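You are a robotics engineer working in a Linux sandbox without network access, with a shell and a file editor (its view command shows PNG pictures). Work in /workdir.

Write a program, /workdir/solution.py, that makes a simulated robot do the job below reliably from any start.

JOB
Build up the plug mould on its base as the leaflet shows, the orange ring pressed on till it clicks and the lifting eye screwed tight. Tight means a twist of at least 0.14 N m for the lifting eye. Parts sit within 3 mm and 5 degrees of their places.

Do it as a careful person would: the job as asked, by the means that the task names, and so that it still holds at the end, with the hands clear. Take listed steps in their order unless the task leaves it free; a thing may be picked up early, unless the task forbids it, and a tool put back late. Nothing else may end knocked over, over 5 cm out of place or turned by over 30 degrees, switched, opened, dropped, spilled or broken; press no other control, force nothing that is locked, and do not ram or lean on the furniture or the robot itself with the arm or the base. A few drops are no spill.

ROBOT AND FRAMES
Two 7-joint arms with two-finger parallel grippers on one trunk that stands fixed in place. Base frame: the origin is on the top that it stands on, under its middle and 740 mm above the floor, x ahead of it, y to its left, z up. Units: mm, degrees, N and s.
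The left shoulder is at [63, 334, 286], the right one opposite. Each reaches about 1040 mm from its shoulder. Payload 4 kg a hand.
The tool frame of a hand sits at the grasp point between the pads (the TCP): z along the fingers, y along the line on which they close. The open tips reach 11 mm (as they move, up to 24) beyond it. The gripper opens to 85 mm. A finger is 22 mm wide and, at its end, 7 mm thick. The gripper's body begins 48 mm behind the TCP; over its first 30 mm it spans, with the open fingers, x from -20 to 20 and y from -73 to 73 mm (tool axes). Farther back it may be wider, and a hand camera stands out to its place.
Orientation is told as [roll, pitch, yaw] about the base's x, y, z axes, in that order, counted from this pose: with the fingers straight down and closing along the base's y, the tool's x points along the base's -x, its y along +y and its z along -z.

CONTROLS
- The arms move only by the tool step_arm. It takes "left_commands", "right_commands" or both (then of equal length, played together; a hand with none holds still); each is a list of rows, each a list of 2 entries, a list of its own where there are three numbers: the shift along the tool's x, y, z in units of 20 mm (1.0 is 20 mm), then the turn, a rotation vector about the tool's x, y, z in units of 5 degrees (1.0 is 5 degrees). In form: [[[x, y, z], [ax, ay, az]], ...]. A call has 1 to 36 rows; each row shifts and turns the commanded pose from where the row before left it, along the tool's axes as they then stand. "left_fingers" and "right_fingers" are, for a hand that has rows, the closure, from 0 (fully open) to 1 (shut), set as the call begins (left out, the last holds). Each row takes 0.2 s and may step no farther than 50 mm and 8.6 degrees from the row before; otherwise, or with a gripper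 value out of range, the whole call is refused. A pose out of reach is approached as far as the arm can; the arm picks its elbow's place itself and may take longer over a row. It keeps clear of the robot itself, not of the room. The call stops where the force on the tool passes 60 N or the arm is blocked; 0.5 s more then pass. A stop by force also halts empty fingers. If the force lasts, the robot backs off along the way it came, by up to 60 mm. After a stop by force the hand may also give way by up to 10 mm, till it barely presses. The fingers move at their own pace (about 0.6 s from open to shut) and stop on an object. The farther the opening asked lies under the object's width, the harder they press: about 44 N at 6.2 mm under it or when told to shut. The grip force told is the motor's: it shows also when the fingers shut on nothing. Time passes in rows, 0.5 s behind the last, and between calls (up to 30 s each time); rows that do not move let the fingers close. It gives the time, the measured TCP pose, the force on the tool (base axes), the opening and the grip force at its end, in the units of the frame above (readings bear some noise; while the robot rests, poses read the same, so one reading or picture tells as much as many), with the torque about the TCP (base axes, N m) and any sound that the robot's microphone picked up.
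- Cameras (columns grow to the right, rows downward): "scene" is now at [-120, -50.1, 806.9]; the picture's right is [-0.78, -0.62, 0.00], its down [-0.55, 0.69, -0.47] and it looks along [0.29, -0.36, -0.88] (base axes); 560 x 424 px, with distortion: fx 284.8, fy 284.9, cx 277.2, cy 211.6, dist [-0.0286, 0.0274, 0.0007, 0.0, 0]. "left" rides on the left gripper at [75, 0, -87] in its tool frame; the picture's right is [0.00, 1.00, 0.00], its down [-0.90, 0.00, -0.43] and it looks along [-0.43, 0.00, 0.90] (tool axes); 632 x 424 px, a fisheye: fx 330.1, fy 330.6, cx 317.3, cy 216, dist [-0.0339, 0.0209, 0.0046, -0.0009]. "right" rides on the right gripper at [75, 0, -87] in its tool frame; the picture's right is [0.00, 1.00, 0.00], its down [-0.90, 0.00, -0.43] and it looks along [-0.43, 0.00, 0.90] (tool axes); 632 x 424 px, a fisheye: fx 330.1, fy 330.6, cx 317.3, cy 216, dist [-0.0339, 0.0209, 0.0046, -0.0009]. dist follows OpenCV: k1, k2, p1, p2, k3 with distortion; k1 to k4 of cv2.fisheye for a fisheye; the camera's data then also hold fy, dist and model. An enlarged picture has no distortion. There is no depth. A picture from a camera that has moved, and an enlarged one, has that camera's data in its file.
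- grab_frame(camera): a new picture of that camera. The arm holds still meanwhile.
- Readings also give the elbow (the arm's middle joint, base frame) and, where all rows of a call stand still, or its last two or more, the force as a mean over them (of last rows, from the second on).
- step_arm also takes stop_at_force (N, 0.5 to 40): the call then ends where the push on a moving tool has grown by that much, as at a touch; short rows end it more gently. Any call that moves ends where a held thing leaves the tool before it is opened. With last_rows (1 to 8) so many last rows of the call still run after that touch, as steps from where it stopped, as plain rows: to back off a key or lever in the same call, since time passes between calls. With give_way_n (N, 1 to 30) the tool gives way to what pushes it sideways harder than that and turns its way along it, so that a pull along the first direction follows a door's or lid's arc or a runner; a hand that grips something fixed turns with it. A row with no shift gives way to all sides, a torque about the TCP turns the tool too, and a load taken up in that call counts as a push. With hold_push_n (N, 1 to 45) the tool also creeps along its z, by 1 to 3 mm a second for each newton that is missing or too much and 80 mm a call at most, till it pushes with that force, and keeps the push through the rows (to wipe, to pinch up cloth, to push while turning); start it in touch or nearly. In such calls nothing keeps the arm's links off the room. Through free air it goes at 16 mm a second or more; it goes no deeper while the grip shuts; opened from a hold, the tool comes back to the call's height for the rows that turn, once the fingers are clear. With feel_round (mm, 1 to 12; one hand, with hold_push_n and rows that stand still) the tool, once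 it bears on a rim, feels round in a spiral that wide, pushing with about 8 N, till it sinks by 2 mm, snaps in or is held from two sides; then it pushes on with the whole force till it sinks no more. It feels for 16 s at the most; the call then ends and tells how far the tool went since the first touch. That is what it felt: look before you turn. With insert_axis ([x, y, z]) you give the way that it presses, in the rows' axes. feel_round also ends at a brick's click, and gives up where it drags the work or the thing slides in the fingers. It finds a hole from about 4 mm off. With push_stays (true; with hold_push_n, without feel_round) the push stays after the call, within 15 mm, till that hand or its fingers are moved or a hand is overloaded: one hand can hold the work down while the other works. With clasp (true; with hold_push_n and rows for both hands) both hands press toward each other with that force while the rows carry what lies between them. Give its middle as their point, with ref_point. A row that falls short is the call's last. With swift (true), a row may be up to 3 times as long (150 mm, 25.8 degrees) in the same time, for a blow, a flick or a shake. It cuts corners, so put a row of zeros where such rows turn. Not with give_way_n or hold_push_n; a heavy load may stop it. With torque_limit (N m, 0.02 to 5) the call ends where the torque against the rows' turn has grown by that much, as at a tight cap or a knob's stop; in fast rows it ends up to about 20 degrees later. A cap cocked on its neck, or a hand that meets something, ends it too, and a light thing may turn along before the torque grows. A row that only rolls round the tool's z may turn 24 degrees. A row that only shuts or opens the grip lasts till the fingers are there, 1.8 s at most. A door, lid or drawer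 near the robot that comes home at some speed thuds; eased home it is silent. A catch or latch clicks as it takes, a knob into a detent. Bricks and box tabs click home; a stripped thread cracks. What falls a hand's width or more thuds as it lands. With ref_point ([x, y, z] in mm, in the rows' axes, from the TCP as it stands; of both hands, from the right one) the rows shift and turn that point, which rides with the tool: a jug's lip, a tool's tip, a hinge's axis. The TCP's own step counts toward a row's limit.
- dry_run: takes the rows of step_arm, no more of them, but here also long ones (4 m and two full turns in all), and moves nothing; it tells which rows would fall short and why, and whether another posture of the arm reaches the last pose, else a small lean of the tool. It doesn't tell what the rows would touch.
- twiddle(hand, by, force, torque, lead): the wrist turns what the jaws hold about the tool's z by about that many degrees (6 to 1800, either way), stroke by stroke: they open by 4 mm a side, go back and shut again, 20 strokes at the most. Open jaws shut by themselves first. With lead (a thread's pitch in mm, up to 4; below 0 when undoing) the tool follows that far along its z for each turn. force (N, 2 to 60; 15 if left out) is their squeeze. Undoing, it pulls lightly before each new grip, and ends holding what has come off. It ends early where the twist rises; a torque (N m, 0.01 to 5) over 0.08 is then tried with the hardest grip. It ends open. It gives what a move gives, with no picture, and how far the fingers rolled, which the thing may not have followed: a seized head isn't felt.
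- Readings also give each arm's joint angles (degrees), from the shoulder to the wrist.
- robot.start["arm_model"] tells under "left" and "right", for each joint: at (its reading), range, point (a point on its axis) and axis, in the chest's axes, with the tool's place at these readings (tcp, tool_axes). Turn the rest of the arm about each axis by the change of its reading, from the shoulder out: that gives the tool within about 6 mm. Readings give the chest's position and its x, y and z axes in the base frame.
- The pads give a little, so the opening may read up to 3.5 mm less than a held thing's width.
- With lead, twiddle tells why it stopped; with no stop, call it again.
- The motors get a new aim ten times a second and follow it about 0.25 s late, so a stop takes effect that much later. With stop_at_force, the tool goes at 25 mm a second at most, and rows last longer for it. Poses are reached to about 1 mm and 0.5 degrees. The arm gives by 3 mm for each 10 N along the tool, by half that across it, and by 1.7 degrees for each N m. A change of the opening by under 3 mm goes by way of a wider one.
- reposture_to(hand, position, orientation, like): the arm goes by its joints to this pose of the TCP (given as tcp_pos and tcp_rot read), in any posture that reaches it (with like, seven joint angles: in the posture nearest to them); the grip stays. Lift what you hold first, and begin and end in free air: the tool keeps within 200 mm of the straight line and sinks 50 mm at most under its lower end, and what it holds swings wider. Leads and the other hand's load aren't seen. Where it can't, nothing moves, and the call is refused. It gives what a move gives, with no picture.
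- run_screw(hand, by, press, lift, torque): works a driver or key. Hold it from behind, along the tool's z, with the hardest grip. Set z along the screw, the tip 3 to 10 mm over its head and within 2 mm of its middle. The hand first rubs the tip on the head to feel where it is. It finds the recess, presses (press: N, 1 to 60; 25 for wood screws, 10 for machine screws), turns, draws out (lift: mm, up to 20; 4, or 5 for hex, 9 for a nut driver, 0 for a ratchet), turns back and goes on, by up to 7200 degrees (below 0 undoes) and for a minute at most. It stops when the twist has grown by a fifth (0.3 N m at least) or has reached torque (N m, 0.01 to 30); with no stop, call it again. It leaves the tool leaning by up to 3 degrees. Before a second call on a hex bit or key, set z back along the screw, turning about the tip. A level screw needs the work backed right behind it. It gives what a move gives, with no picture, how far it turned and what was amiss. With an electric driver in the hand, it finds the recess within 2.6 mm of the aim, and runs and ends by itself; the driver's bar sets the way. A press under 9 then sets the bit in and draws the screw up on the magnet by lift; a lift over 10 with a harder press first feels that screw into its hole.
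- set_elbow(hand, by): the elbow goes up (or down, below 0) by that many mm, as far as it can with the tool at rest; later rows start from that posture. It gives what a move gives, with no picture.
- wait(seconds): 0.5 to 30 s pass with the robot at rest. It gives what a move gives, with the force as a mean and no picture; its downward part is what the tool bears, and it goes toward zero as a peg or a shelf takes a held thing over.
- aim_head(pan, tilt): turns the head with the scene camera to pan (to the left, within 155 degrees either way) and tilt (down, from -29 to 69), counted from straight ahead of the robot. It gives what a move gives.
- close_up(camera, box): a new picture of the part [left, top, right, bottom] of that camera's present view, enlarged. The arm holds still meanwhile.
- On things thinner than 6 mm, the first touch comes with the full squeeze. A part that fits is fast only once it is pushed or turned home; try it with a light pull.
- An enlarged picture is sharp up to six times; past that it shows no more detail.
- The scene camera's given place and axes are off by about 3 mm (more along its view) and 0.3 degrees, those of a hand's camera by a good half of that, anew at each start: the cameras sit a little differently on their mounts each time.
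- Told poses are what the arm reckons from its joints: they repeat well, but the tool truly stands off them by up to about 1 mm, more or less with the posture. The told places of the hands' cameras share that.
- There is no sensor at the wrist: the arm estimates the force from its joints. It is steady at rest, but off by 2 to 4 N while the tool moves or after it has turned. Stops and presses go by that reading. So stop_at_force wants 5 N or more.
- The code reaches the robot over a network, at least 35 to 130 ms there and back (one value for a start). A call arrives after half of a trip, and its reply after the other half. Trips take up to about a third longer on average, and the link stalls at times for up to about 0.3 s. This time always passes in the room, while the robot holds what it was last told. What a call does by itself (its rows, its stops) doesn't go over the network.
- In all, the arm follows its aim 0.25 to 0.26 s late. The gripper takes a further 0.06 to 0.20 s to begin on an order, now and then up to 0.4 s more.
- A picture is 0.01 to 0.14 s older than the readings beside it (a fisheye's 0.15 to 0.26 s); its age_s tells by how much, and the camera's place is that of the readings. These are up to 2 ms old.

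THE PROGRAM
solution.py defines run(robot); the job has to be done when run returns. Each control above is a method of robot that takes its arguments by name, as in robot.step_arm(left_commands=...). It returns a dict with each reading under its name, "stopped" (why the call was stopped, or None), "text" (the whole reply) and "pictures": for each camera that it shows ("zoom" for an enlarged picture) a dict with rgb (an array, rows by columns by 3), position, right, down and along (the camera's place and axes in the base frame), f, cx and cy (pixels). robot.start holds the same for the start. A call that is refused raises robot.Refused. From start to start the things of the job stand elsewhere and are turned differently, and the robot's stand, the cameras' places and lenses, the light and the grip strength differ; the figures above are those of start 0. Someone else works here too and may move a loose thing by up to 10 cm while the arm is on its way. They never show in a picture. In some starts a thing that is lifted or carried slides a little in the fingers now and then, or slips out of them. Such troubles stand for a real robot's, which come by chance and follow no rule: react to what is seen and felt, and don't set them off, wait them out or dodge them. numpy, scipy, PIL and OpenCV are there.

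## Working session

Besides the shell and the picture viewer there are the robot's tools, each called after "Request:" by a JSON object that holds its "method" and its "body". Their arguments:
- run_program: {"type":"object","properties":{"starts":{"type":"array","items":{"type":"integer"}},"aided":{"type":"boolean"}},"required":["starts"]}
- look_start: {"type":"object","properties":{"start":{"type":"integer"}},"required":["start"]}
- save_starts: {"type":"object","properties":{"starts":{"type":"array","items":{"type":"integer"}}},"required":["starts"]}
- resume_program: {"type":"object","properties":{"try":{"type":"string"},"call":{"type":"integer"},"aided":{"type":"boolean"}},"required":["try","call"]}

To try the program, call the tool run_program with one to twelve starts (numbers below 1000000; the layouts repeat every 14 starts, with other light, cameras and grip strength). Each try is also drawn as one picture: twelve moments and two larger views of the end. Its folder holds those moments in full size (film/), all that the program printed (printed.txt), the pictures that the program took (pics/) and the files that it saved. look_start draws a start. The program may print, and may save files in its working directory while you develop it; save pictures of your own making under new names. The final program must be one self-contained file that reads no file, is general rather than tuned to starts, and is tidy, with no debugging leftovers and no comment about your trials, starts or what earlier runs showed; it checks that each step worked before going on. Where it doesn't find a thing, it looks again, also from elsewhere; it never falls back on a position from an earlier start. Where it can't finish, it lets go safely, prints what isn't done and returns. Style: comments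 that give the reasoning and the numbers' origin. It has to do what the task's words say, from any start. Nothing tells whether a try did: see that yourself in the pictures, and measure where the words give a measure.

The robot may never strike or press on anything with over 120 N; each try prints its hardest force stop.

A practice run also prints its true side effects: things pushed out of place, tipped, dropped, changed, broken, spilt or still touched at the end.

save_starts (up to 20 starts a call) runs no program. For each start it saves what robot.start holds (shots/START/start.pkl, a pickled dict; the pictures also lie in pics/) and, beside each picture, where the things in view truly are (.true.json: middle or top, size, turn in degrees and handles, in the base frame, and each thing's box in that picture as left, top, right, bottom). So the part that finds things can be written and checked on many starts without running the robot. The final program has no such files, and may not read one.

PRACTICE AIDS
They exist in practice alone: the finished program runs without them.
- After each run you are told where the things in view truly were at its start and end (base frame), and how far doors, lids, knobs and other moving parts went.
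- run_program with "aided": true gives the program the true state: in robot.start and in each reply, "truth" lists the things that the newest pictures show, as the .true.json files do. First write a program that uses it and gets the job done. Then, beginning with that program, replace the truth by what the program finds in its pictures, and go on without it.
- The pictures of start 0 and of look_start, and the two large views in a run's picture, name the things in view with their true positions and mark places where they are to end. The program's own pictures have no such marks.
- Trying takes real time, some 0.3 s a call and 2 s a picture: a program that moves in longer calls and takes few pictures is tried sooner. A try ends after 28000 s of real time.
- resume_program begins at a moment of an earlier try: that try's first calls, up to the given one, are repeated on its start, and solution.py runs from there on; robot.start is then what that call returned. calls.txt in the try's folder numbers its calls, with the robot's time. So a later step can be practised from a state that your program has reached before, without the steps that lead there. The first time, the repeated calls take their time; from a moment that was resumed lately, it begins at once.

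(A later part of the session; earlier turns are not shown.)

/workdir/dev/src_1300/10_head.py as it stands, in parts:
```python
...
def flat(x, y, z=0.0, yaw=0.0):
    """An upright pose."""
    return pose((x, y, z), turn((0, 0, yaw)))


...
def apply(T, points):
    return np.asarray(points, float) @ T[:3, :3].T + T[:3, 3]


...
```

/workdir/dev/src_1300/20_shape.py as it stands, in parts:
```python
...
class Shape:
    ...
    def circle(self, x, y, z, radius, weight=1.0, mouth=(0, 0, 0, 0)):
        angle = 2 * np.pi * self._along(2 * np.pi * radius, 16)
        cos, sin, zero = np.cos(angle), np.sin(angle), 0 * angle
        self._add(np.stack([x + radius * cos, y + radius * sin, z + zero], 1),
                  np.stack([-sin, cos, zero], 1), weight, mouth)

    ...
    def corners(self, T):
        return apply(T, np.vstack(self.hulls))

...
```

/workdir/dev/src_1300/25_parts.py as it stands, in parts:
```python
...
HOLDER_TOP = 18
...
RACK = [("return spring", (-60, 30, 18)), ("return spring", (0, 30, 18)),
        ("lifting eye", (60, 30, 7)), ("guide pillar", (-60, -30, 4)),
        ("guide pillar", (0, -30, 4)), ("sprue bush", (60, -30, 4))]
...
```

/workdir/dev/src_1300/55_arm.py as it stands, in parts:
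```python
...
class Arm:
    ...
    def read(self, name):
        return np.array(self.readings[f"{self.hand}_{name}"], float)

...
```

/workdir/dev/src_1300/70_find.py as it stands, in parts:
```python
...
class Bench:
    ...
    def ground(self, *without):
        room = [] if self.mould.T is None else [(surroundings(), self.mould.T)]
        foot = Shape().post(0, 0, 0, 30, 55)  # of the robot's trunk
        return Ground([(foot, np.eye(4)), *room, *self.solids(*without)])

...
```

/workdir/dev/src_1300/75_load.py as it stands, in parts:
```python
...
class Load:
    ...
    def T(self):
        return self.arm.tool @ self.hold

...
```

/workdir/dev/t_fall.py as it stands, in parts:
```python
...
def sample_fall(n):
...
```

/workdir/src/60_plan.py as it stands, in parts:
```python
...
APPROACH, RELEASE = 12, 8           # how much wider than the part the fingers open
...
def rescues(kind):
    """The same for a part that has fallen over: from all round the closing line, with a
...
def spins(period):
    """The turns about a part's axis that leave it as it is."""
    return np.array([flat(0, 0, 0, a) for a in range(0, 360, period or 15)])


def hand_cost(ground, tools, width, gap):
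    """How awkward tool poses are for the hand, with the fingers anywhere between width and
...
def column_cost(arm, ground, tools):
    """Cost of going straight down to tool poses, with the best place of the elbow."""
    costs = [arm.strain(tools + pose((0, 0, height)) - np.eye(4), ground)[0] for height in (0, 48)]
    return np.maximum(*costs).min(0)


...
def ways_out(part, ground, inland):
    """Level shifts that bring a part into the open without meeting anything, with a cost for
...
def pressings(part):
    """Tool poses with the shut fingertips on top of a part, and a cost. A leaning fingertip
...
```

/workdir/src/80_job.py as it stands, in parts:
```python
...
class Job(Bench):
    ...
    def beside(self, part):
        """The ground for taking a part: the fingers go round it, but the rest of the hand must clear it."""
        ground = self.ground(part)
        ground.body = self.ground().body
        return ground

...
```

```bash
cd /workdir && cat > dev/t_fdiag.py <<'EOF'
import sys
A=sys.argv[1:]; __name__='x'
exec(open('/workdir/dev/t_fall.py').read())
ims=[]
for n in map(int,A):
    s,job,part,seat=sample_fall(n); g=job.ground(part); kind=part.kind
    W=ways_out(part,g,lambda p:True); tools,costs=pressings(part)
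    hc=hand_cost(g,tools,0,0); cc=[column_cost(a,g,tools) for a in job.arms]
    own=spins(kind.period); rest=flat(0,0,0 if kind.stands else dict(RACK)[part.name][2]-HOLDER_TOP)
    R=list(rescues(kind)); b=job.beside(part); nh=0; na=[0,0]
    allt=np.array([part.T@own@gr for gr,w,c in R[::3]]); 
    for row,(gr,w,c) in zip(allt,R[::3]):
        f=np.isfinite(hand_cost(b,row,w,w+APPROACH)); nh+=f.sum()
        if f.any():
            for k,a in enumerate(job.arms): na[k]+=np.isfinite(column_cost(a,b,row[f])).sum()
    print(n,'L',s,part.name,np.round(part.T[:3,3]),'ways',len(W),'press: hand ok',np.isfinite(hc).sum(),'arm ok',[int(np.isfinite(c).sum()) for c in cc],'both',[int(np.isfinite(c+hc).sum()) for c in cc],'| grasps hand ok',nh,'and arm',na,flush=True)
    c=(apply(part.T,kind.middle)[:2]-g.CORNER).astype(int); h=g.fingers[c[0]-150:c[0]+150,c[1]-150:c[1]+150]
    im=cv2.cvtColor(np.clip(h*2.5+30,0,255).astype(np.uint8),cv2.COLOR_GRAY2BGR)
    P=lambda p:(int(p[1]-g.CORNER[1]-c[1]+150),int(p[0]-g.CORNER[0]-c[0]+150))
    cv2.fillConvexPoly(im,cv2.convexHull(np.int32([P(p) for p in part.shape.corners(part.T)])),(0,0,255))
    cv2.circle(im,P(job.arms[1].linkage.shoulder),55,(0,255,255),1); cv2.putText(im,str(n),(5,20),0,.7,(0,255,0),2); ims.append(im)
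while len(ims)%4: ims.append(ims[0]*0)
cv2.imwrite('/workdir/pics/x_f.png',np.vstack([np.hstack(ims[i:i+4]) for i in range(0,len(ims),4)]))
EOF
(ulimit -v 1800000; timeout 500 python3 dev/t_fdiag.py 7 52 75 1061 1018 1020 14 1089)
```

```text
7 L 13 guide pillar [ 176. -257.    6.] ways 0 press: hand ok 40 arm ok [56, 42] both [4, 2] | grasps hand ok 0 and arm [0, 0]
52 L 13 guide pillar [ 147. -287.    6.] ways 54 press: hand ok 26 arm ok [30, 30] both [0, 0] | grasps hand ok 26 and arm [np.int64(0), np.int64(0)]
75 L 9 return spring [ 429. -323.    7.] ways 0 press: hand ok 62 arm ok [55, 146] both [27, 51] | grasps hand ok 0 and arm [0, 0]
1061 L 13 guide pillar [ 139. -290.    6.] ways 78 press: hand ok 116 arm ok [12, 9] both [0, 0] | grasps hand ok 260 and arm [np.int64(0), np.int64(0)]
1018 L 12 guide pillar [ 179. -303.    6.] ways 38 press: hand ok 29 arm ok [62, 44] both [19, 13] | grasps hand ok 0 and arm [0, 0]
1020 L 11 guide pillar [ 119. -322.    6.] ways 93 press: hand ok 134 arm ok [5, 6] both [1, 1] | grasps hand ok 532 and arm [np.int64(0), np.int64(0)]
14 L 2 sprue bush [ 151. -263.    5.] ways 74 press: hand ok 139 arm ok [23, 18] both [12, 9] | grasps hand ok 0 and arm [0, 0]
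1089 L 2 return spring [ 105. -326.    7.] ways 95 press: hand ok 156 arm ok [5, 6] both [3, 3] | grasps hand ok 726 and arm [np.int64(0), np.int64(0)]
```

View /workdir/pics/x_f.png

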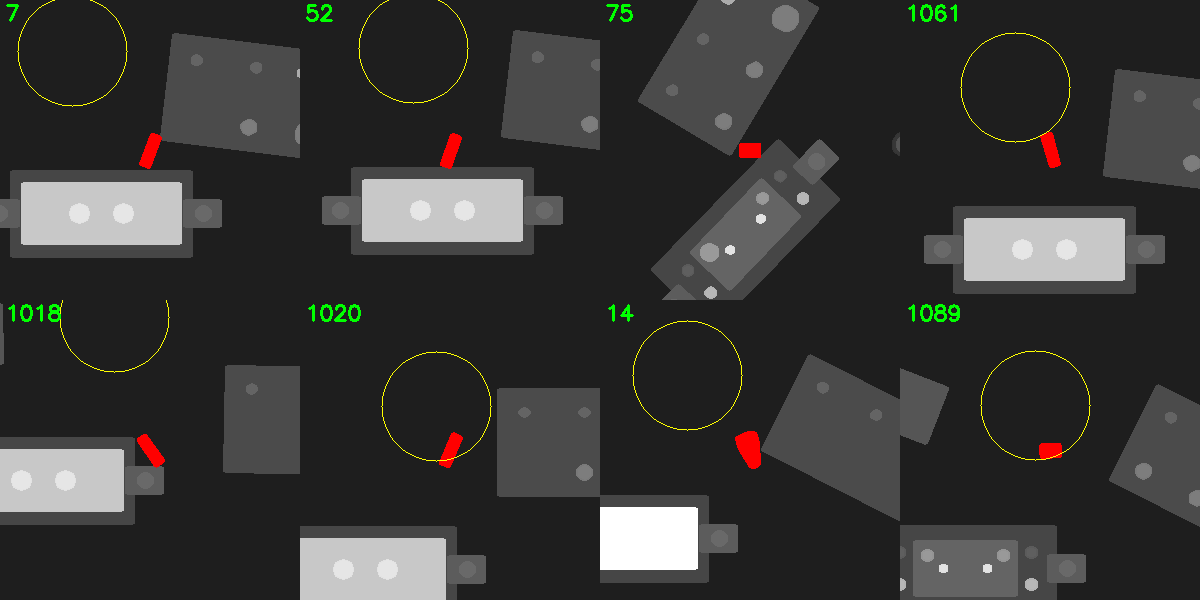

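```bash
cd /workdir && ls && ls dev src runs | head -150 && wc -l src/*.py solution.py dev/final_1210.py
```

```text
build.py
dev
pics
runs
sheet.py
shots
solution.py
src
start0
tab.py
dev:
cam0.py
drops.py
ed.py
f_eye.py
final_1210.py
g1.py
g2.py
g3.py
g4.py
geom.py
k1.py
lib.py
lib0.py
show_cases.py
src_0145
src_0215
src_0330
src_0515
src_0600
src_0800
src_1200
src_1300
t_base.py
t_check.py
t_cross.py
t_eye.py
t_fall.py
t_fdiag.py
t_find.py
t_held.py
t_heldstat.py
t_hold.py
t_l2.py
t_lay.py
t_moved.py
t_plan.py
t_rdiag.py
t_rescue.py
t_slides.py
t_slides2.py
t_spring.py
t_tumble.py
x_drops.py
x_eye.py
x_eye2.py
x_eye3.py
x_eye4.py
x_neigh.py
x_ring.py
x_spots.py

runs:
002_start1
003_start1
004_start9
005_start9
006_start1
007_start0
007_start10
007_start13
007_start2
007_start3
007_start5
007_start6
008_start9
009_start1
010_start3
011_start3
012_start3
013_start3
014_start3
015_start3
016_start3
017_start3
018_start3
019_start3
020_start3
021_start3
022_start3
023_start3
024_start10
024_start13
024_start6
025_start14
025_start15
025_start16
025_start17
025_start18
025_start19
025_start20
025_start21
025_start22
025_start23
025_start24
025_start25
026_start0
026_start10
026_start13
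026_start3
026_start4
026_start6
026_start8
026_start9
027_start0
027_start10
027_start13
027_start3
027_start4
027_start6
027_start8
027_start9
028_start14
028_start15
028_start16
028_start17
028_start18
028_start19
028_start20
028_start21
028_start22
028_start23
028_start24
028_start25
029_start24
029_start26
029_start27
029_start28
029_start29
029_start30
029_start31
029_start32
029_start33
029_start34
029_start35
029_start38
030_start40
030_start41
030_start42
030_start43
030_start44
030_start45
030_start46
030_start48
030_start49
030_start50
030_start51
030_start52

src:
    96 src/10_head.py
   182 src/20_shape.py
   198 src/25_parts.py
   164 src/30_view.py
   156 src/35_fit.py
   106 src/40_hand.py
    72 src/50_kin.py
   215 src/55_arm.py
   191 src/60_plan.py
   372 src/70_find.py
   151 src/75_load.py
   497 src/80_job.py
   110 src/90_debug.py
  2519 solution.py
  2294 dev/final_1210.py
  7323 total
```

```bash
cd /workdir && diff -r dev/src_1300 src | head -400
```

```text
diff -r dev/src_1300/60_plan.py src/60_plan.py
96a97,127
> def ways_out(part, ground, inland):
>     """Level shifts that bring a part into the open without meeting anything, with a cost for
>     how much still stands round it there; best first. One that can roll goes along its axis."""
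>     kind, T = part.kind, part.T
>     points, middle = envelope(part.shape, T, -2), apply(T, kind.middle)
>     headings = about(2, np.arange(0, 360, 15))[:, :, 0]
>     rings = np.vstack([headings * (kind.size.max() / 2 + margin) for margin in (8, 20, 40, 60)]) + middle * (1, 1, 0)
>     if not kind.period and 30 < tilt_of(T) < 150:
>         headings = about(2, np.array([-12, 0, 12, 168, 180, 192])) @ unit(T[:3, 2] * (1, 1, 0))
>     found, steps = [], np.arange(0, 81, 4)
>     for heading in headings:
>         blocked = (ground.over(ground.fingers, points + steps[:, None, None] * heading) < -2).sum(1)
>         for step, count, most in zip(steps, blocked, np.minimum.accumulate(blocked)):
>             if count > most + 1 or not inland(middle + step * heading):
>                 break
>             if step >= 12:
>                 crowd = np.minimum(-ground.over(ground.fingers, rings + step * heading), 70).mean()
>                 found.append((crowd / 3 + count / 3 + step / 80, step * heading))
>     return sorted(found, key=lambda f: f[0])
> 
> 
> def pressings(part):
>     """Tool poses with the shut fingertips on top of a part, and a cost. A leaning fingertip
>     bears with its edge, which has to run across a part that can roll."""
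>     corners = part.shape.corners(part.T)
>     top = corners[corners[:, 2] > corners[:, 2].max() - 1].mean(0)
>     tools = np.array([pose(top, turn((0, 0, yaw)) @ turn((0, tilt, 0)) @ DOWN) @ pose((11 * np.sign(tilt), 0, -tip(0)))
>                       for yaw in range(0, 360, 15) for tilt in (0, -15, 15, -30, 30, -45, 45)])
>     return tools, 4 * np.abs(tools[:, :3, 1] @ part.T[:3, 2]) * (tools[:, 2, 2] > -0.99)
> 
> 
diff -r dev/src_1300/80_job.py src/80_job.py
110a111,130
>     def way_to_drag(self, part):
>         """The best plan to pull a part that is hemmed in toward the open, or None."""
>         ground, to_mould = self.ground(part), inverse(self.mould.T)
>         tools, costs = pressings(part)
> 
>         def cost_at(arm, share, shift):
>             there = tools + pose(share * shift) - np.eye(4)
>             return hand_cost(ground, there, 0, 0) + column_cost(arm, ground, there)
> 
>         plans = []
>         for crowd, shift in ways_out(part, ground, lambda spot: apply(to_mould, spot)[1] > FRONT + 25)[:40]:
>             if any(old.part is part and not old.width and apart(old.place, shifted(part.T, shift))[0] < 10
>                    for old in self.shunned):
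>                 continue
>             for arm in self.arms:
>                 cost = crowd + costs + np.max([cost_at(arm, share, shift) for share in (0, 0.33, 0.67, 1)], 0)
>                 plans.append(Plan(cost.min(), part, arm, 0, inverse(part.T) @ tools[cost.argmin()],
>                                   np.eye(4), None, shifted(part.T, shift)))
>         return min((plan for plan in plans if np.isfinite(plan.cost)), key=lambda plan: plan.cost, default=None)
> 
113,114c133,135
<     def pick(self, plan):
<         """Grips a part; tells whether it was where it was thought to be."""
---
>     def approach(self, plan, gap):
>         """Brings the fingers over a part and tells the tool's pose at it; None if the part
>         is not where it was thought to be."""
133c154
<             return False
---
>             return None
136c157,165
<         arm.move(withdrawn(take, high[2, 3] - take[2, 3] - 12), gap=plan.width + APPROACH)
---
>         arm.move(withdrawn(take, high[2, 3] - take[2, 3] - 12), gap=gap)
>         return take
> 
>     def pick(self, plan):
>         """Grips a part; tells whether it was where it was thought to be."""
>         arm, part = plan.arm, plan.part
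>         take = self.approach(plan, plan.width + APPROACH)
>         if take is None:
>             return False
141a171,172
>             arm.grip(max(arm.gap, plan.width) + RELEASE)
>             self.hunt(part, part.T[:3, 3])
148a180,200
>     def drag(self, part):
>         """Presses on a part that no grasp can reach and pulls it toward the open: the pads
>         grip better than the bench does. The arm gives by 3 mm under 10 N."""
>         plan = part.confirmed and self.way_to_drag(part)
>         note("DRAG", part.name, part.T, plan and (plan.place, plan.arm.hand, plan.cost, tilt_of(part.T @ plan.grasp)))  # DEBUG
>         if not plan:
>             self.find_again(part)
>             raise Trouble(f"no way was found to fetch the {part.name}")
>         self.shunned.append(plan)
>         arm, shift = plan.arm, (plan.place - part.T)[:3, 3]
>         top = self.approach(plan, 0)
>         if top is None:
>             return
>         if arm.feel(raised(top, -part.shape.corners(part.T)[:, 2].max() + 3), force=7, stride=2):
>             note("drag from", arm.tool[:3, 3] - top[:3, 3], arm.read("contact_force"))  # DEBUG
>             pressed = raised(arm.tool, -2.5)
>             arm.feel(pressed, shifted(pressed, shift), force=25, stride=3)
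>             note("drag to", arm.tool[:3, 3] - top[:3, 3], arm.read("contact_force"))  # DEBUG
>         arm.move(raised(arm.tool, 25), stride=6)
>         self.hunt(part, plan.place[:3, 3])
> 
313c365,366
<         plan = min((self.plan(part, seat) for part in twins), key=lambda plan: plan.cost - 20 * plan.part.fallen)
---
>         plan = min((self.plan(part, seat) for part in twins),
>                    key=lambda plan: min(plan.cost, 25) - 30 * plan.part.fallen)
317,318c370,371
<             self.find_again(part)
<             raise Trouble(f"no way was found to fetch the {name}")
---
>             self.drag(part)
>             return None
407c460
<         for _ in range(12):
---
>         for _ in range(20):
```

```bash
cd /workdir && cat src/80_job.py
```

```text
# ---------------------------------------------------------------- the job

PITCH = 1.25   # of the eye's M8 thread
THREAD = 7.5   # how far over its place the eye stands when its thread takes
TIGHT = 0.14   # N m, as the task asks
NIP = 6        # degrees; the pads give, so each degree against the seat makes about 0.11 N m


class Impasse(Exception):
    """The job cannot go on."""


class Job(Bench):
    """Takes the parts one by one and puts them on the mould."""

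    def __init__(self, robot):
        super().__init__(robot)
        self.load = None
        self.shunned = []  # plans that have not worked out

    # ---- choosing a way

    def stations(self, part, fall=None):
        """Free places where a part can wait for another grasp, upright or after a fall, the
        nearest first: the host, and the part's poses there for twelve turns."""
        ground, turns = self.ground(part), spins(30)
        if fall is None and not part.kind.stands:
            height = dict(RACK)[part.name][2]
            return [(self.holder, flat(x, y, height) @ turns) for x, y in SOCKETS
                    if ground.over(ground.body, apply(self.holder.T, (x, y, HOLDER_TOP + 2))) > 0]
        rest = np.eye(4) if fall is None else part.kind.rested(fall)
        points, found = envelope(part.shape, rest, 12) * (1, 1, 0), []
        for x, y in itertools.product(range(-300, 331, 45), range(-135, 200, 45)):
            spots = flat(x, y) @ turns
            inland = np.array([apply(spot, points)[:, 1].min() > FRONT + 20 for spot in spots])
            free = inland & (ground.above(ground.body, self.mould.T @ spots, points) > -1)
            if free.any():
                found.append((None, self.mould.T @ spots[free] @ rest))
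        middle = (part.T[:2, 3] + self.mould.T[:2, 3]) / 2
        return sorted(found, key=lambda station: norm(station[1][0, :2, 3] - middle))

    def beside(self, part):
        """The ground for taking a part: the fingers go round it, but the rest of the hand must clear it."""
        ground = self.ground(part)
        ground.body = self.ground().body
        return ground

    def plan(self, part, seat):
        """The best way to bring a part to its seat, or else to a station on the way. One that
        cannot be righted with one grasp is first put on its side, or at least into the open."""
        kind = part.kind
        plan = self.route(part, seat) if tilt_of(part.T) < 20 else None
        rests = [flat(0, 0, 0 if kind.stands else dict(RACK)[part.name][2] - HOLDER_TOP)]
        for fall in (None, *kind.falls):
            if plan and np.isfinite(plan.cost):
                break
            later = []
            if fall is not None:
                rests.append(kind.rested(fall))
                for rest in rests[:-1]:
                    later = later or righting(kind, rests[-1][None], Ground([]), rest)[:16]
            extra = righting(kind, part.T @ spins(kind.period), self.beside(part), rests[-1])
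            if fall is None or later:
                plan = self.route(part, seat, extra, fall, later)
        return plan

    def route(self, part, seat, extra=(), fall=None, later=()):
        """The best plan with the usual grasps; the extra ones serve only to reach a station.
        If the part is to lie there after a fall, one of the later grasps must reach it."""
        kind, ground = part.kind, self.ground(part)
        usual, own = list(grasps(kind)), spins(kind.period)
        options = [*usual, *extra]
        take = hold_costs(self.arms, options, part.T @ own, APPROACH, self.beside(part))
        for old in self.shunned:
            if old.part is part:
                take[self.arms.index(old.arm), [apart(old.grasp, o[0])[1] < 10 for o in options]] += 1.5
        places = pose(seat) @ (spins(0) if kind.threaded else own)
        put = hold_costs(self.arms, usual, self.mould.T @ places, SWEEP if kind.threaded else RELEASE, ground)
        put = np.concatenate([put, np.full((2, len(extra), len(places)), np.inf)], 1)
        if kind.threaded:  # it goes in at any turn, and needs ample room for half a turn clockwise
            put = 2 * np.max([np.roll(put, n, 2) for n in range(len(places) // 2 + 1)], 0)
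        grasping = np.array([cost for _, _, cost in options])
        first, last = take.min(2) + grasping, put.min(2) + grasping

        def best(costs, host, places):
            a, g, p = np.unravel_index((first[..., None] + costs).argmin(), costs.shape)
            return Plan(first[a, g] + costs[a, g, p], part, self.arms[a], options[g][1],
                        options[g][0], own[take[a, g].argmin()], host, places[p])

        plan = best(put, self.mould, places)
        if self.seated(part, seat):  # the eye would take the plate along if it were lifted
            return plan
        useful = np.isfinite(first).any(0) | np.isfinite(last).any(0)
        if plan.cost > 3.5 and np.isfinite(first).any() and np.isfinite(last).any():
            for count, (host, places) in enumerate(self.stations(part, fall)[:40]):
                via = np.full((*first.shape, len(places)), np.inf)
                spots = pose((0, 0, DROP * bool(extra))) @ (host.T @ places if host else places)
                via[:, useful] = hold_costs(self.arms, list(itertools.compress(options, useful)),
                                            spots, APPROACH, ground)
                if later:
                    onward = hold_costs(self.arms, later, places, APPROACH, ground).min((0, 1))
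                else:
                    onward = (via + last[..., None]).min((0, 1))
                    onward = np.array([min(cost for cost, other in zip(onward, places)
                                           if kind.alike(place, other)) for place in places])
                plan = min(plan, best(via + onward + 1, host, places), key=lambda p: p.cost)
                if plan.cost < 2 + count / 4 + 3 * bool(extra):
                    break
        return plan

    def way_to_drag(self, part):
        """The best plan to pull a part that is hemmed in toward the open, or None."""
        ground, to_mould = self.ground(part), inverse(self.mould.T)
        tools, costs = pressings(part)

        def cost_at(arm, share, shift):
            there = tools + pose(share * shift) - np.eye(4)
            return hand_cost(ground, there, 0, 0) + column_cost(arm, ground, there)

        plans = []
        for crowd, shift in ways_out(part, ground, lambda spot: apply(to_mould, spot)[1] > FRONT + 25)[:40]:
            if any(old.part is part and not old.width and apart(old.place, shifted(part.T, shift))[0] < 10
                   for old in self.shunned):
                continue
            for arm in self.arms:
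                cost = crowd + costs + np.max([cost_at(arm, share, shift) for share in (0, 0.33, 0.67, 1)], 0)
                plans.append(Plan(cost.min(), part, arm, 0, inverse(part.T) @ tools[cost.argmin()],
                                  np.eye(4), None, shifted(part.T, shift)))
        return min((plan for plan in plans if np.isfinite(plan.cost)), key=lambda plan: plan.cost, default=None)

    # ---- taking and putting

    def approach(self, plan, gap):
        """Brings the fingers over a part and tells the tool's pose at it; None if the part
        is not where it was thought to be."""
        arm, part = plan.arm, plan.part
        take = part.T @ plan.spin @ plan.grasp
        high = hover(take, plan.width, part.shape.corners(part.T)[:, 2].max())
        aloft = arm.aloft(high)
        cost, joints = arm.strain(np.array([aloft, high, take]), self.ground(part))
        self.travel(arm, aloft, joints[cost.sum(1).argmin(), 0])
        if not arm.reaches(high, take):
            raise Trouble(f"the {part.name} is out of reach that way")
        arm.move(high)

        view = arm.look(around(part.shape, part.T, 14))
        T, score = measure(view, part.kind, part.shape, part.T, self.solids(part), 5)
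        note("seen", part.name, T, "moved", T[:3, 3] - part.T[:3, 3], score, true_off(part, T))  # DEBUG
        show("seen " + part.name, view, [(part.shape, T)])  # DEBUG
        # A plate or block that has been pushed along its length still matches by half.
        confirmed, part.confirmed = part.confirmed, False
        if score < (0.35 if confirmed else 0.65 if part.kind.size.max() > 55 else 0.5):
            self.find_again(part, confirmed)
            return None
        part.T = levelled(part.kind, T, part.T)
        take = raised(part.T, np.clip(T[2, 3] - part.T[2, 3], -1.5, 1.5)) @ plan.spin @ plan.grasp
        arm.move(withdrawn(take, high[2, 3] - take[2, 3] - 12), gap=gap)
        return take

    def pick(self, plan):
        """Grips a part; tells whether it was where it was thought to be."""
        arm, part = plan.arm, plan.part
        take = self.approach(plan, plan.width + APPROACH)
        if take is None:
            return False
        if arm.feel(take, force=12):
            raise Trouble(f"the fingers touched something beside the {part.name}")
        arm.grip(0)
        note("grip", arm.gap, arm.read("contact_force"), apart(arm.tool, take))  # DEBUG
        if not plan.width - 4.5 < arm.gap < plan.width + 1.5:
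            arm.grip(max(arm.gap, plan.width) + RELEASE)
            self.hunt(part, part.T[:3, 3])
            raise Trouble(f"the fingers did not close on the {part.name}")
        # The pads centre the part between them; along them it stays as it lay.
        slip = (inverse(arm.tool) @ take)[:3, 3] * (1, 0, 1)
        self.load = Load(arm, part, plan.width, pose(slip) @ inverse(plan.grasp))
        self.racked.pop(part, None)
        return True

    def drag(self, part):
        """Presses on a part that no grasp can reach and pulls it toward the open: the pads
        grip better than the bench does. The arm gives by 3 mm under 10 N."""
        plan = part.confirmed and self.way_to_drag(part)
        note("DRAG", part.name, part.T, plan and (plan.place, plan.arm.hand, plan.cost, tilt_of(part.T @ plan.grasp)))  # DEBUG
        if not plan:
            self.find_again(part)
            raise Trouble(f"no way was found to fetch the {part.name}")
        self.shunned.append(plan)
        arm, shift = plan.arm, (plan.place - part.T)[:3, 3]
        top = self.approach(plan, 0)
        if top is None:
            return
        if arm.feel(raised(top, -part.shape.corners(part.T)[:, 2].max() + 3), force=7, stride=2):
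            note("drag from", arm.tool[:3, 3] - top[:3, 3], arm.read("contact_force"))  # DEBUG
            pressed = raised(arm.tool, -2.5)
            arm.feel(pressed, shifted(pressed, shift), force=25, stride=3)
            note("drag to", arm.tool[:3, 3] - top[:3, 3], arm.read("contact_force"))  # DEBUG
        arm.move(raised(arm.tool, 25), stride=6)
        self.hunt(part, plan.place[:3, 3])

    def sight(self, arm, host, place, part, T):
        """The pose of the host as this arm's camera and readings have it near a place, seen
        past a part at T; and the picture."""
        seat, hiders = place[:3, 3], [(part.shape, T)]
        _, points, _, _, _ = arm.view(arm.lens).edges(host.shape, host.T, hiders)
        frame = apply(host.T, np.vstack([square(seat, 20), points[norm(points - seat) < 100]]))
        view = arm.look(frame if self.load else np.vstack([frame, around(part.shape, T, 10)]))
        found, score = seek(view, host.shape, host.T, (4, 4, 2, 0, 0, 0), (1.3, 1.3, 2, 1, 1, 1),
                            (2, 2, 1, 0.25, 0.25, 0.5), host.T @ pose(seat), hiders)
        note(host.name, apply(found, seat) - apply(host.T, seat), turn_of(inverse(host.T) @ found), score)  # DEBUG
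        show(host.name, view, [(host.shape, found)])  # DEBUG
        return found if score > 0.35 else host.T, view

    def insert(self, host, place):
        """Brings the load home onto a place; tells its pose there."""
        load, arm, kind = self.load, self.load.arm, self.load.part.kind
        ground, on_mould = self.ground(load.part), host is self.mould
        outlook = load.outlook(host, place, ground)
        load.carry(outlook, ground)
        for _ in range(3):
            load.measure()
            goal = self.sight(arm, host, place, load.part, load.T)[0] @ place
            over = raised(load.tool_for(goal), (kind.entry if on_mould else 14) + 4)
            arm.move(raised(over, max(arm.tool[2, 3] - over[2, 3], 0)), over, stride=20)
            # A part that sits deep in the fingers falls the last bit along its guides.
            if not on_mould:
                short = load.shortfall(goal, HOLDER_TOP + 1.5)
            elif kind.threaded:
                short = THREAD
            else:
                lowest = min(min(feet) for _, _, feet in kind.grips)
                short = min(load.shortfall(goal, goal[2, 3] + lowest - 1.5), kind.entry / 2)
            left = load.lower(raised(goal, short), 5 if short == THREAD else 1.5)
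            if left > 3:
                load.feel_round()
                left = load.lower(raised(goal, short))
            slid = load.slid([(host.shape, goal @ inverse(place))])
            note("home", left, short, slid)  # DEBUG
            # Well onto its guides, a part finds the rest of its way when it is let go.
            if left + slid < (3 if kind.threaded else max(3, 0.4 * kind.entry)):
                return goal
            arm.move(raised(arm.tool, outlook[2, 3] - arm.tool[2, 3]), outlook, stride=8)
        raise Trouble(f"the {load.part.name} does not go home")

    def set_down(self, host, place):
        """Leaves the load at a station."""
        load, part = self.load, self.load.part
        if host:
            self.insert(host, place)
            self.racked[part] = place
        else:
            load.carry(raised(load.tool_for(place), 25), self.ground(part))
            load.measure()
            low = raised(place, load.shortfall(place, 1.5))
            load.arm.move(raised(load.tool_for(low), 8))
            load.lower(low)
        part.T, self.load = host.T @ place if host else place, None
        load.release()

    def check(self, arm, part, place):
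        """Looks whether a part is on its place; if that is not clear, again from another side."""
        goal = self.mould.T @ place
        for again in (True, False):
            mould, view = self.sight(arm, self.mould, place, part, goal)
            _, score = fit(prepared(view, part.kind, goal[:3, 3]), part.shape, mould @ place,
                           (0.5, 0.5, 1, 0.5, 0.5, 0.5), hiders=[(self.mould.shape, mould)])
            note("placed", part.name, _[:3, 3] - (mould @ place)[:3, 3], score, true_off(part, goal))  # DEBUG
            show("placed " + part.name, view, [(part.shape, _)])  # DEBUG
            if score > 0.45:
                return True
            if again:
                arm = self.visit(goal[:3, 3], 200, unlike=[view.camera]) or arm
        return False

    # ---- the ring and the eye

    def clicked(self):
        return any("snap" in arm.sounds for arm in self.arms)

    def click(self, goal):
        """Pushes the held ring on till it is heard to snap."""
        load = self.load
        for beyond in (4, 8):
            if not self.clicked():
                load.arm.feel(raised(load.tool_for(goal), -beyond), force=4 * beyond, stride=1)
        if not self.clicked():
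            raise Trouble("the ring has not clicked")

    @staticmethod
    def wring(arm, axis, by, stride, gap, **limit):
        """Turns the gripped eye clockwise about axis and lets go. Tells whether the turn was
        stopped, and the twist at its end. The torque reading drifts by 0.35 N m over half a
        turn, so the twist is taken from how the reading falls as the fingers open."""
        start = inverse(axis) @ arm.tool
        way = [axis @ flat(0, 0, -PITCH * angle / 360, -angle) @ start
               for angle in np.linspace(0, by, int(by / stride) + 2)[1:]]
        stopped = arm.play(arm.rows(way, 30, 8.5) + [STILL], **limit)
        twist = arm.read("torque")[2]
        arm.grip(gap)
        return bool(stopped), twist - arm.read("torque")[2]

    def screw(self, plan, goal):
        """Screws the eye in by half turns; after each it looks the same to the fingers. Near
        the seat, a short nip with a fresh grip tells whether it is tight: then the twist is
        felt, and the eye is seen to stay behind the fingers."""
        arm, part, gap = plan.arm, plan.part, plan.width + SWEEP
        high, nip = (self.load.T - goal)[2, 3], False
        part.T, self.load = self.load.T, None  # from here on the eye must not be lifted

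        def turned(T):
            return 90 + wrap(-yaw_of(inverse(goal) @ T) - 90)

        for _ in range(70):  # 12 half turns; a false stop on one adds two strokes
            by = 180 - turned(arm.tool @ inverse(plan.grasp))
            if nip or high < 2 and by < 2 * NIP:
                stopped, twist = self.wring(arm, goal, NIP, 1.5, gap)
            else:
                stopped, twist = self.wring(arm, goal, by, 8 if high > 2 else 5.3, gap, torque_limit=0.45)
            hand = turned(arm.tool @ inverse(plan.grasp))
            guess = raised(goal, high - (not nip) * PITCH / 2) @ flat(0, 0, 0, -hand)
            view = arm.look(around(part.shape, guess, 15))
            T, score = seek(view, part.shape, guess, (2, 2, 2, 0, 0, 18), (1, 1, 1, 1, 1, 3),
                            (0.7, 0.7, 2, 0.3, 0.3, 10))
            note("eye", nip, stopped, hand, "twist", twist, "lag", hand - turned(T), T[:3, 3] - goal[:3, 3], score, true_off(part, goal))  # DEBUG
            show("eye", view, [(part.shape, T)])  # DEBUG
            if score < 0.5:
                raise Trouble("the eye is not seen in its hole")
            part.T, high, lag = T, T[2, 3] - goal[2, 3], hand - turned(T)
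            if nip and twist > 2 * TIGHT and lag > 2:
                if high > 2.5:
                    raise Trouble("the eye has jammed in its thread")
                arm.move(hover(arm.tool, gap, goal[2, 3] + part.kind.height), stride=12)
                return
            nip = stopped or lag > 1.5 or high < 1.5 and not nip
            back = (turned(T) + 8) % 180 - 8
            arm.move(*(raised(goal, high) @ flat(0, 0, 0, -angle) @ plan.grasp
                       for angle in np.linspace(hand, back, int(abs(hand - back) / 15) + 2)[1:]), turning=8)
            arm.grip(0)
        raise Trouble("the eye does not get tight")

    # ---- one step of the leaflet

    def seated(self, part, seat):
        """Whether a part stands on its seat already, or the eye in its hole. At that height
        it cannot be beside its guides, and the two arms' readings differ by up to 3 mm."""
        T, kind = inverse(self.mould.T @ pose(seat)) @ part.T, part.kind
        if kind.threaded:
            return norm(T[:2, 3]) < 6 and T[2, 3] < THREAD + 2.5 and tilt_of(T) < 8
        return (norm(T[:2, 3]) < 5 and T[2, 3] < 2.5 and tilt_of(T) < 4
                and (not kind.period or abs(wrap(yaw_of(T), kind.period)) < 3))

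    def attempt(self, name, seat):
        """One go at a step; tells the part once it is on."""
        twins = [part for part in self.parts if part.name == name]
        for part in twins:
            if part.T is None:
                self.hunt(part, self.mould.T[:3, 3])
        twins = [part for part in twins if part.T is not None]
        if not twins:
            raise Impasse(f"the {name} was not found")
        for part in twins:
            if self.seated(part, seat) and not part.kind.threaded and (name != "locating ring" or self.clicked()):
                return part
        # What has fallen comes first, for it may be in the way.
        plan = min((self.plan(part, seat) for part in twins),
                   key=lambda plan: min(plan.cost, 25) - 30 * plan.part.fallen)
        log_plan(self, plan)  # DEBUG
        part, arm, goal = plan.part, plan.arm, self.mould.T @ plan.place
        if not np.isfinite(plan.cost):
            self.drag(part)
            return None
        threaded_in = part.kind.threaded and self.seated(part, seat)
        if threaded_in:  # the fingers come down within the half turn that was planned
            spin = min(spins(180), key=lambda spin: (8 - yaw_of(inverse(goal) @ part.T @ spin)) % 360)
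            plan = plan._replace(spin=spin)
        self.shunned.append(plan)
        if not self.pick(plan):
            self.shunned.pop()
            return None
        load = self.load
        if plan.host is not self.mould:
            self.set_down(plan.host, plan.place)
            self.shunned.clear()
            return None
        if threaded_in:
            goal[:2, 3] = part.T[:2, 3]
        else:
            goal = self.insert(self.mould, plan.place)
        if part.kind.threaded:
            self.screw(plan, goal)
            return part
        if name == "locating ring":
            self.click(goal)
        part.T, self.load = goal, None
        load.release()
        if not self.check(arm, part, plan.place):
            part.fallen = True
            self.hunt(part, goal[:3, 3])
            raise Trouble(f"the {name} was not seen on its place")
        return part

    def find_again(self, part, confirmed=True):
        """Searches for a part that is not where it was. One that stood in the holder has most
        likely been moved with it, unless the holder's place has just been confirmed."""
        holder = self.holder
        if part in self.racked and not confirmed:
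            before, holder.T = holder.T, None
            self.search([before[:3, 3], *self.overview()], 340, [holder])
            if holder.T is None:
                self.settle_on(holder, before)
            part.confirmed = True
        else:
            self.hunt(part, part.T[:3, 3])

    def fell_back(self, part):
        """Whether a part that was lost has dropped back to where it was taken from."""
        arm = self.visit(apply(part.T, part.kind.middle), 230)
        return arm and measure(arm.look(around(part.shape, part.T, 14)), part.kind, part.shape,
                               part.T, self.solids(part))[1] > 0.6

    def put_aside(self):
        """Sets the load down wherever its grasp allows: standing safely if possible, else
        lying, and else standing loose."""
        load, part = self.load, self.load.part
        ground, skip = self.ground(part), load.failures
        load.failures += 1
        for fall in (None, *part.kind.falls, (0, 0, 0)):
            for most in (4, np.inf):
                for host, places in self.stations(part, fall):
                    spots = pose((0, 0, DROP)) @ (host.T @ places if host else places)
                    costs = hold_costs([load.arm], [(inverse(load.hold), load.width, 0)],
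                                       spots, RELEASE, ground)[0, 0]
                    if costs.min() < most:
                        if not skip:
                            return self.set_down(host, places[costs.argmin()])
                        skip -= 1
        raise Trouble(f"there is no room to set the {part.name} down")

    def recover(self):
        """Frees the hands after a trouble."""
        load = self.load
        if load and load.lost:
            self.load, load.part.fallen = None, True
            load.arm.grip(OPEN)
            # The loss is told some rows late, so the part is sought a little way back.
            back = load.source - load.T[:3, 3]
            if norm(load.T[:2, 3] - load.part.T[:2, 3]) > 60 or not self.fell_back(load.part):
                self.hunt(load.part, load.T[:3, 3] + unit(back) * min(norm(back) / 2, 80))
        elif load:
            self.put_aside()
        for arm in self.arms:
            if arm.tool[2, 3] < ALOFT - 5:
                arm.grip(min(arm.gap + RELEASE, OPEN))
                arm.rise()

    def fit_on(self, name, seat):
        """Goes on with a step till it is done, and enters the part in the mould's shape."""
        for arm in self.arms:
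            arm.sounds = ""
        for _ in range(20):
            try:
                self.recover()
                part = self.attempt(name, np.array(seat, float))
            except Trouble as trouble:
                print(f"Trying again: {trouble}")
                note("TROUBLE", trouble)  # DEBUG
                continue
            if part:
                self.parts.remove(part)
                self.mould.shape.join(part.shape, np.array(seat, float))
                self.shunned.clear()
                return
        raise Impasse(f"the {name} could not be put on")

    def finish(self):
        """Leaves the hands empty and high over the bench."""
        for _ in range(3):
            try:
                if self.load and self.load.lost:
                    self.load = None
                self.recover()
                return
            except Trouble as trouble:
                print(f"While clearing the hands: {trouble}")


def run(robot):
    job = Job(robot)
    try:
        job.survey()
        for name, seat in LEAFLET:
            checkpoint(job)  # DEBUG
            job.fit_on(name, seat)
        print("The mould is built up, the ring has clicked and the eye is tight.")
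    except (Trouble, Impasse) as trouble:
        print(f"Stopped, as {trouble}. Not put on: {', '.join(part.name for part in job.parts)}.")
    job.finish()
```

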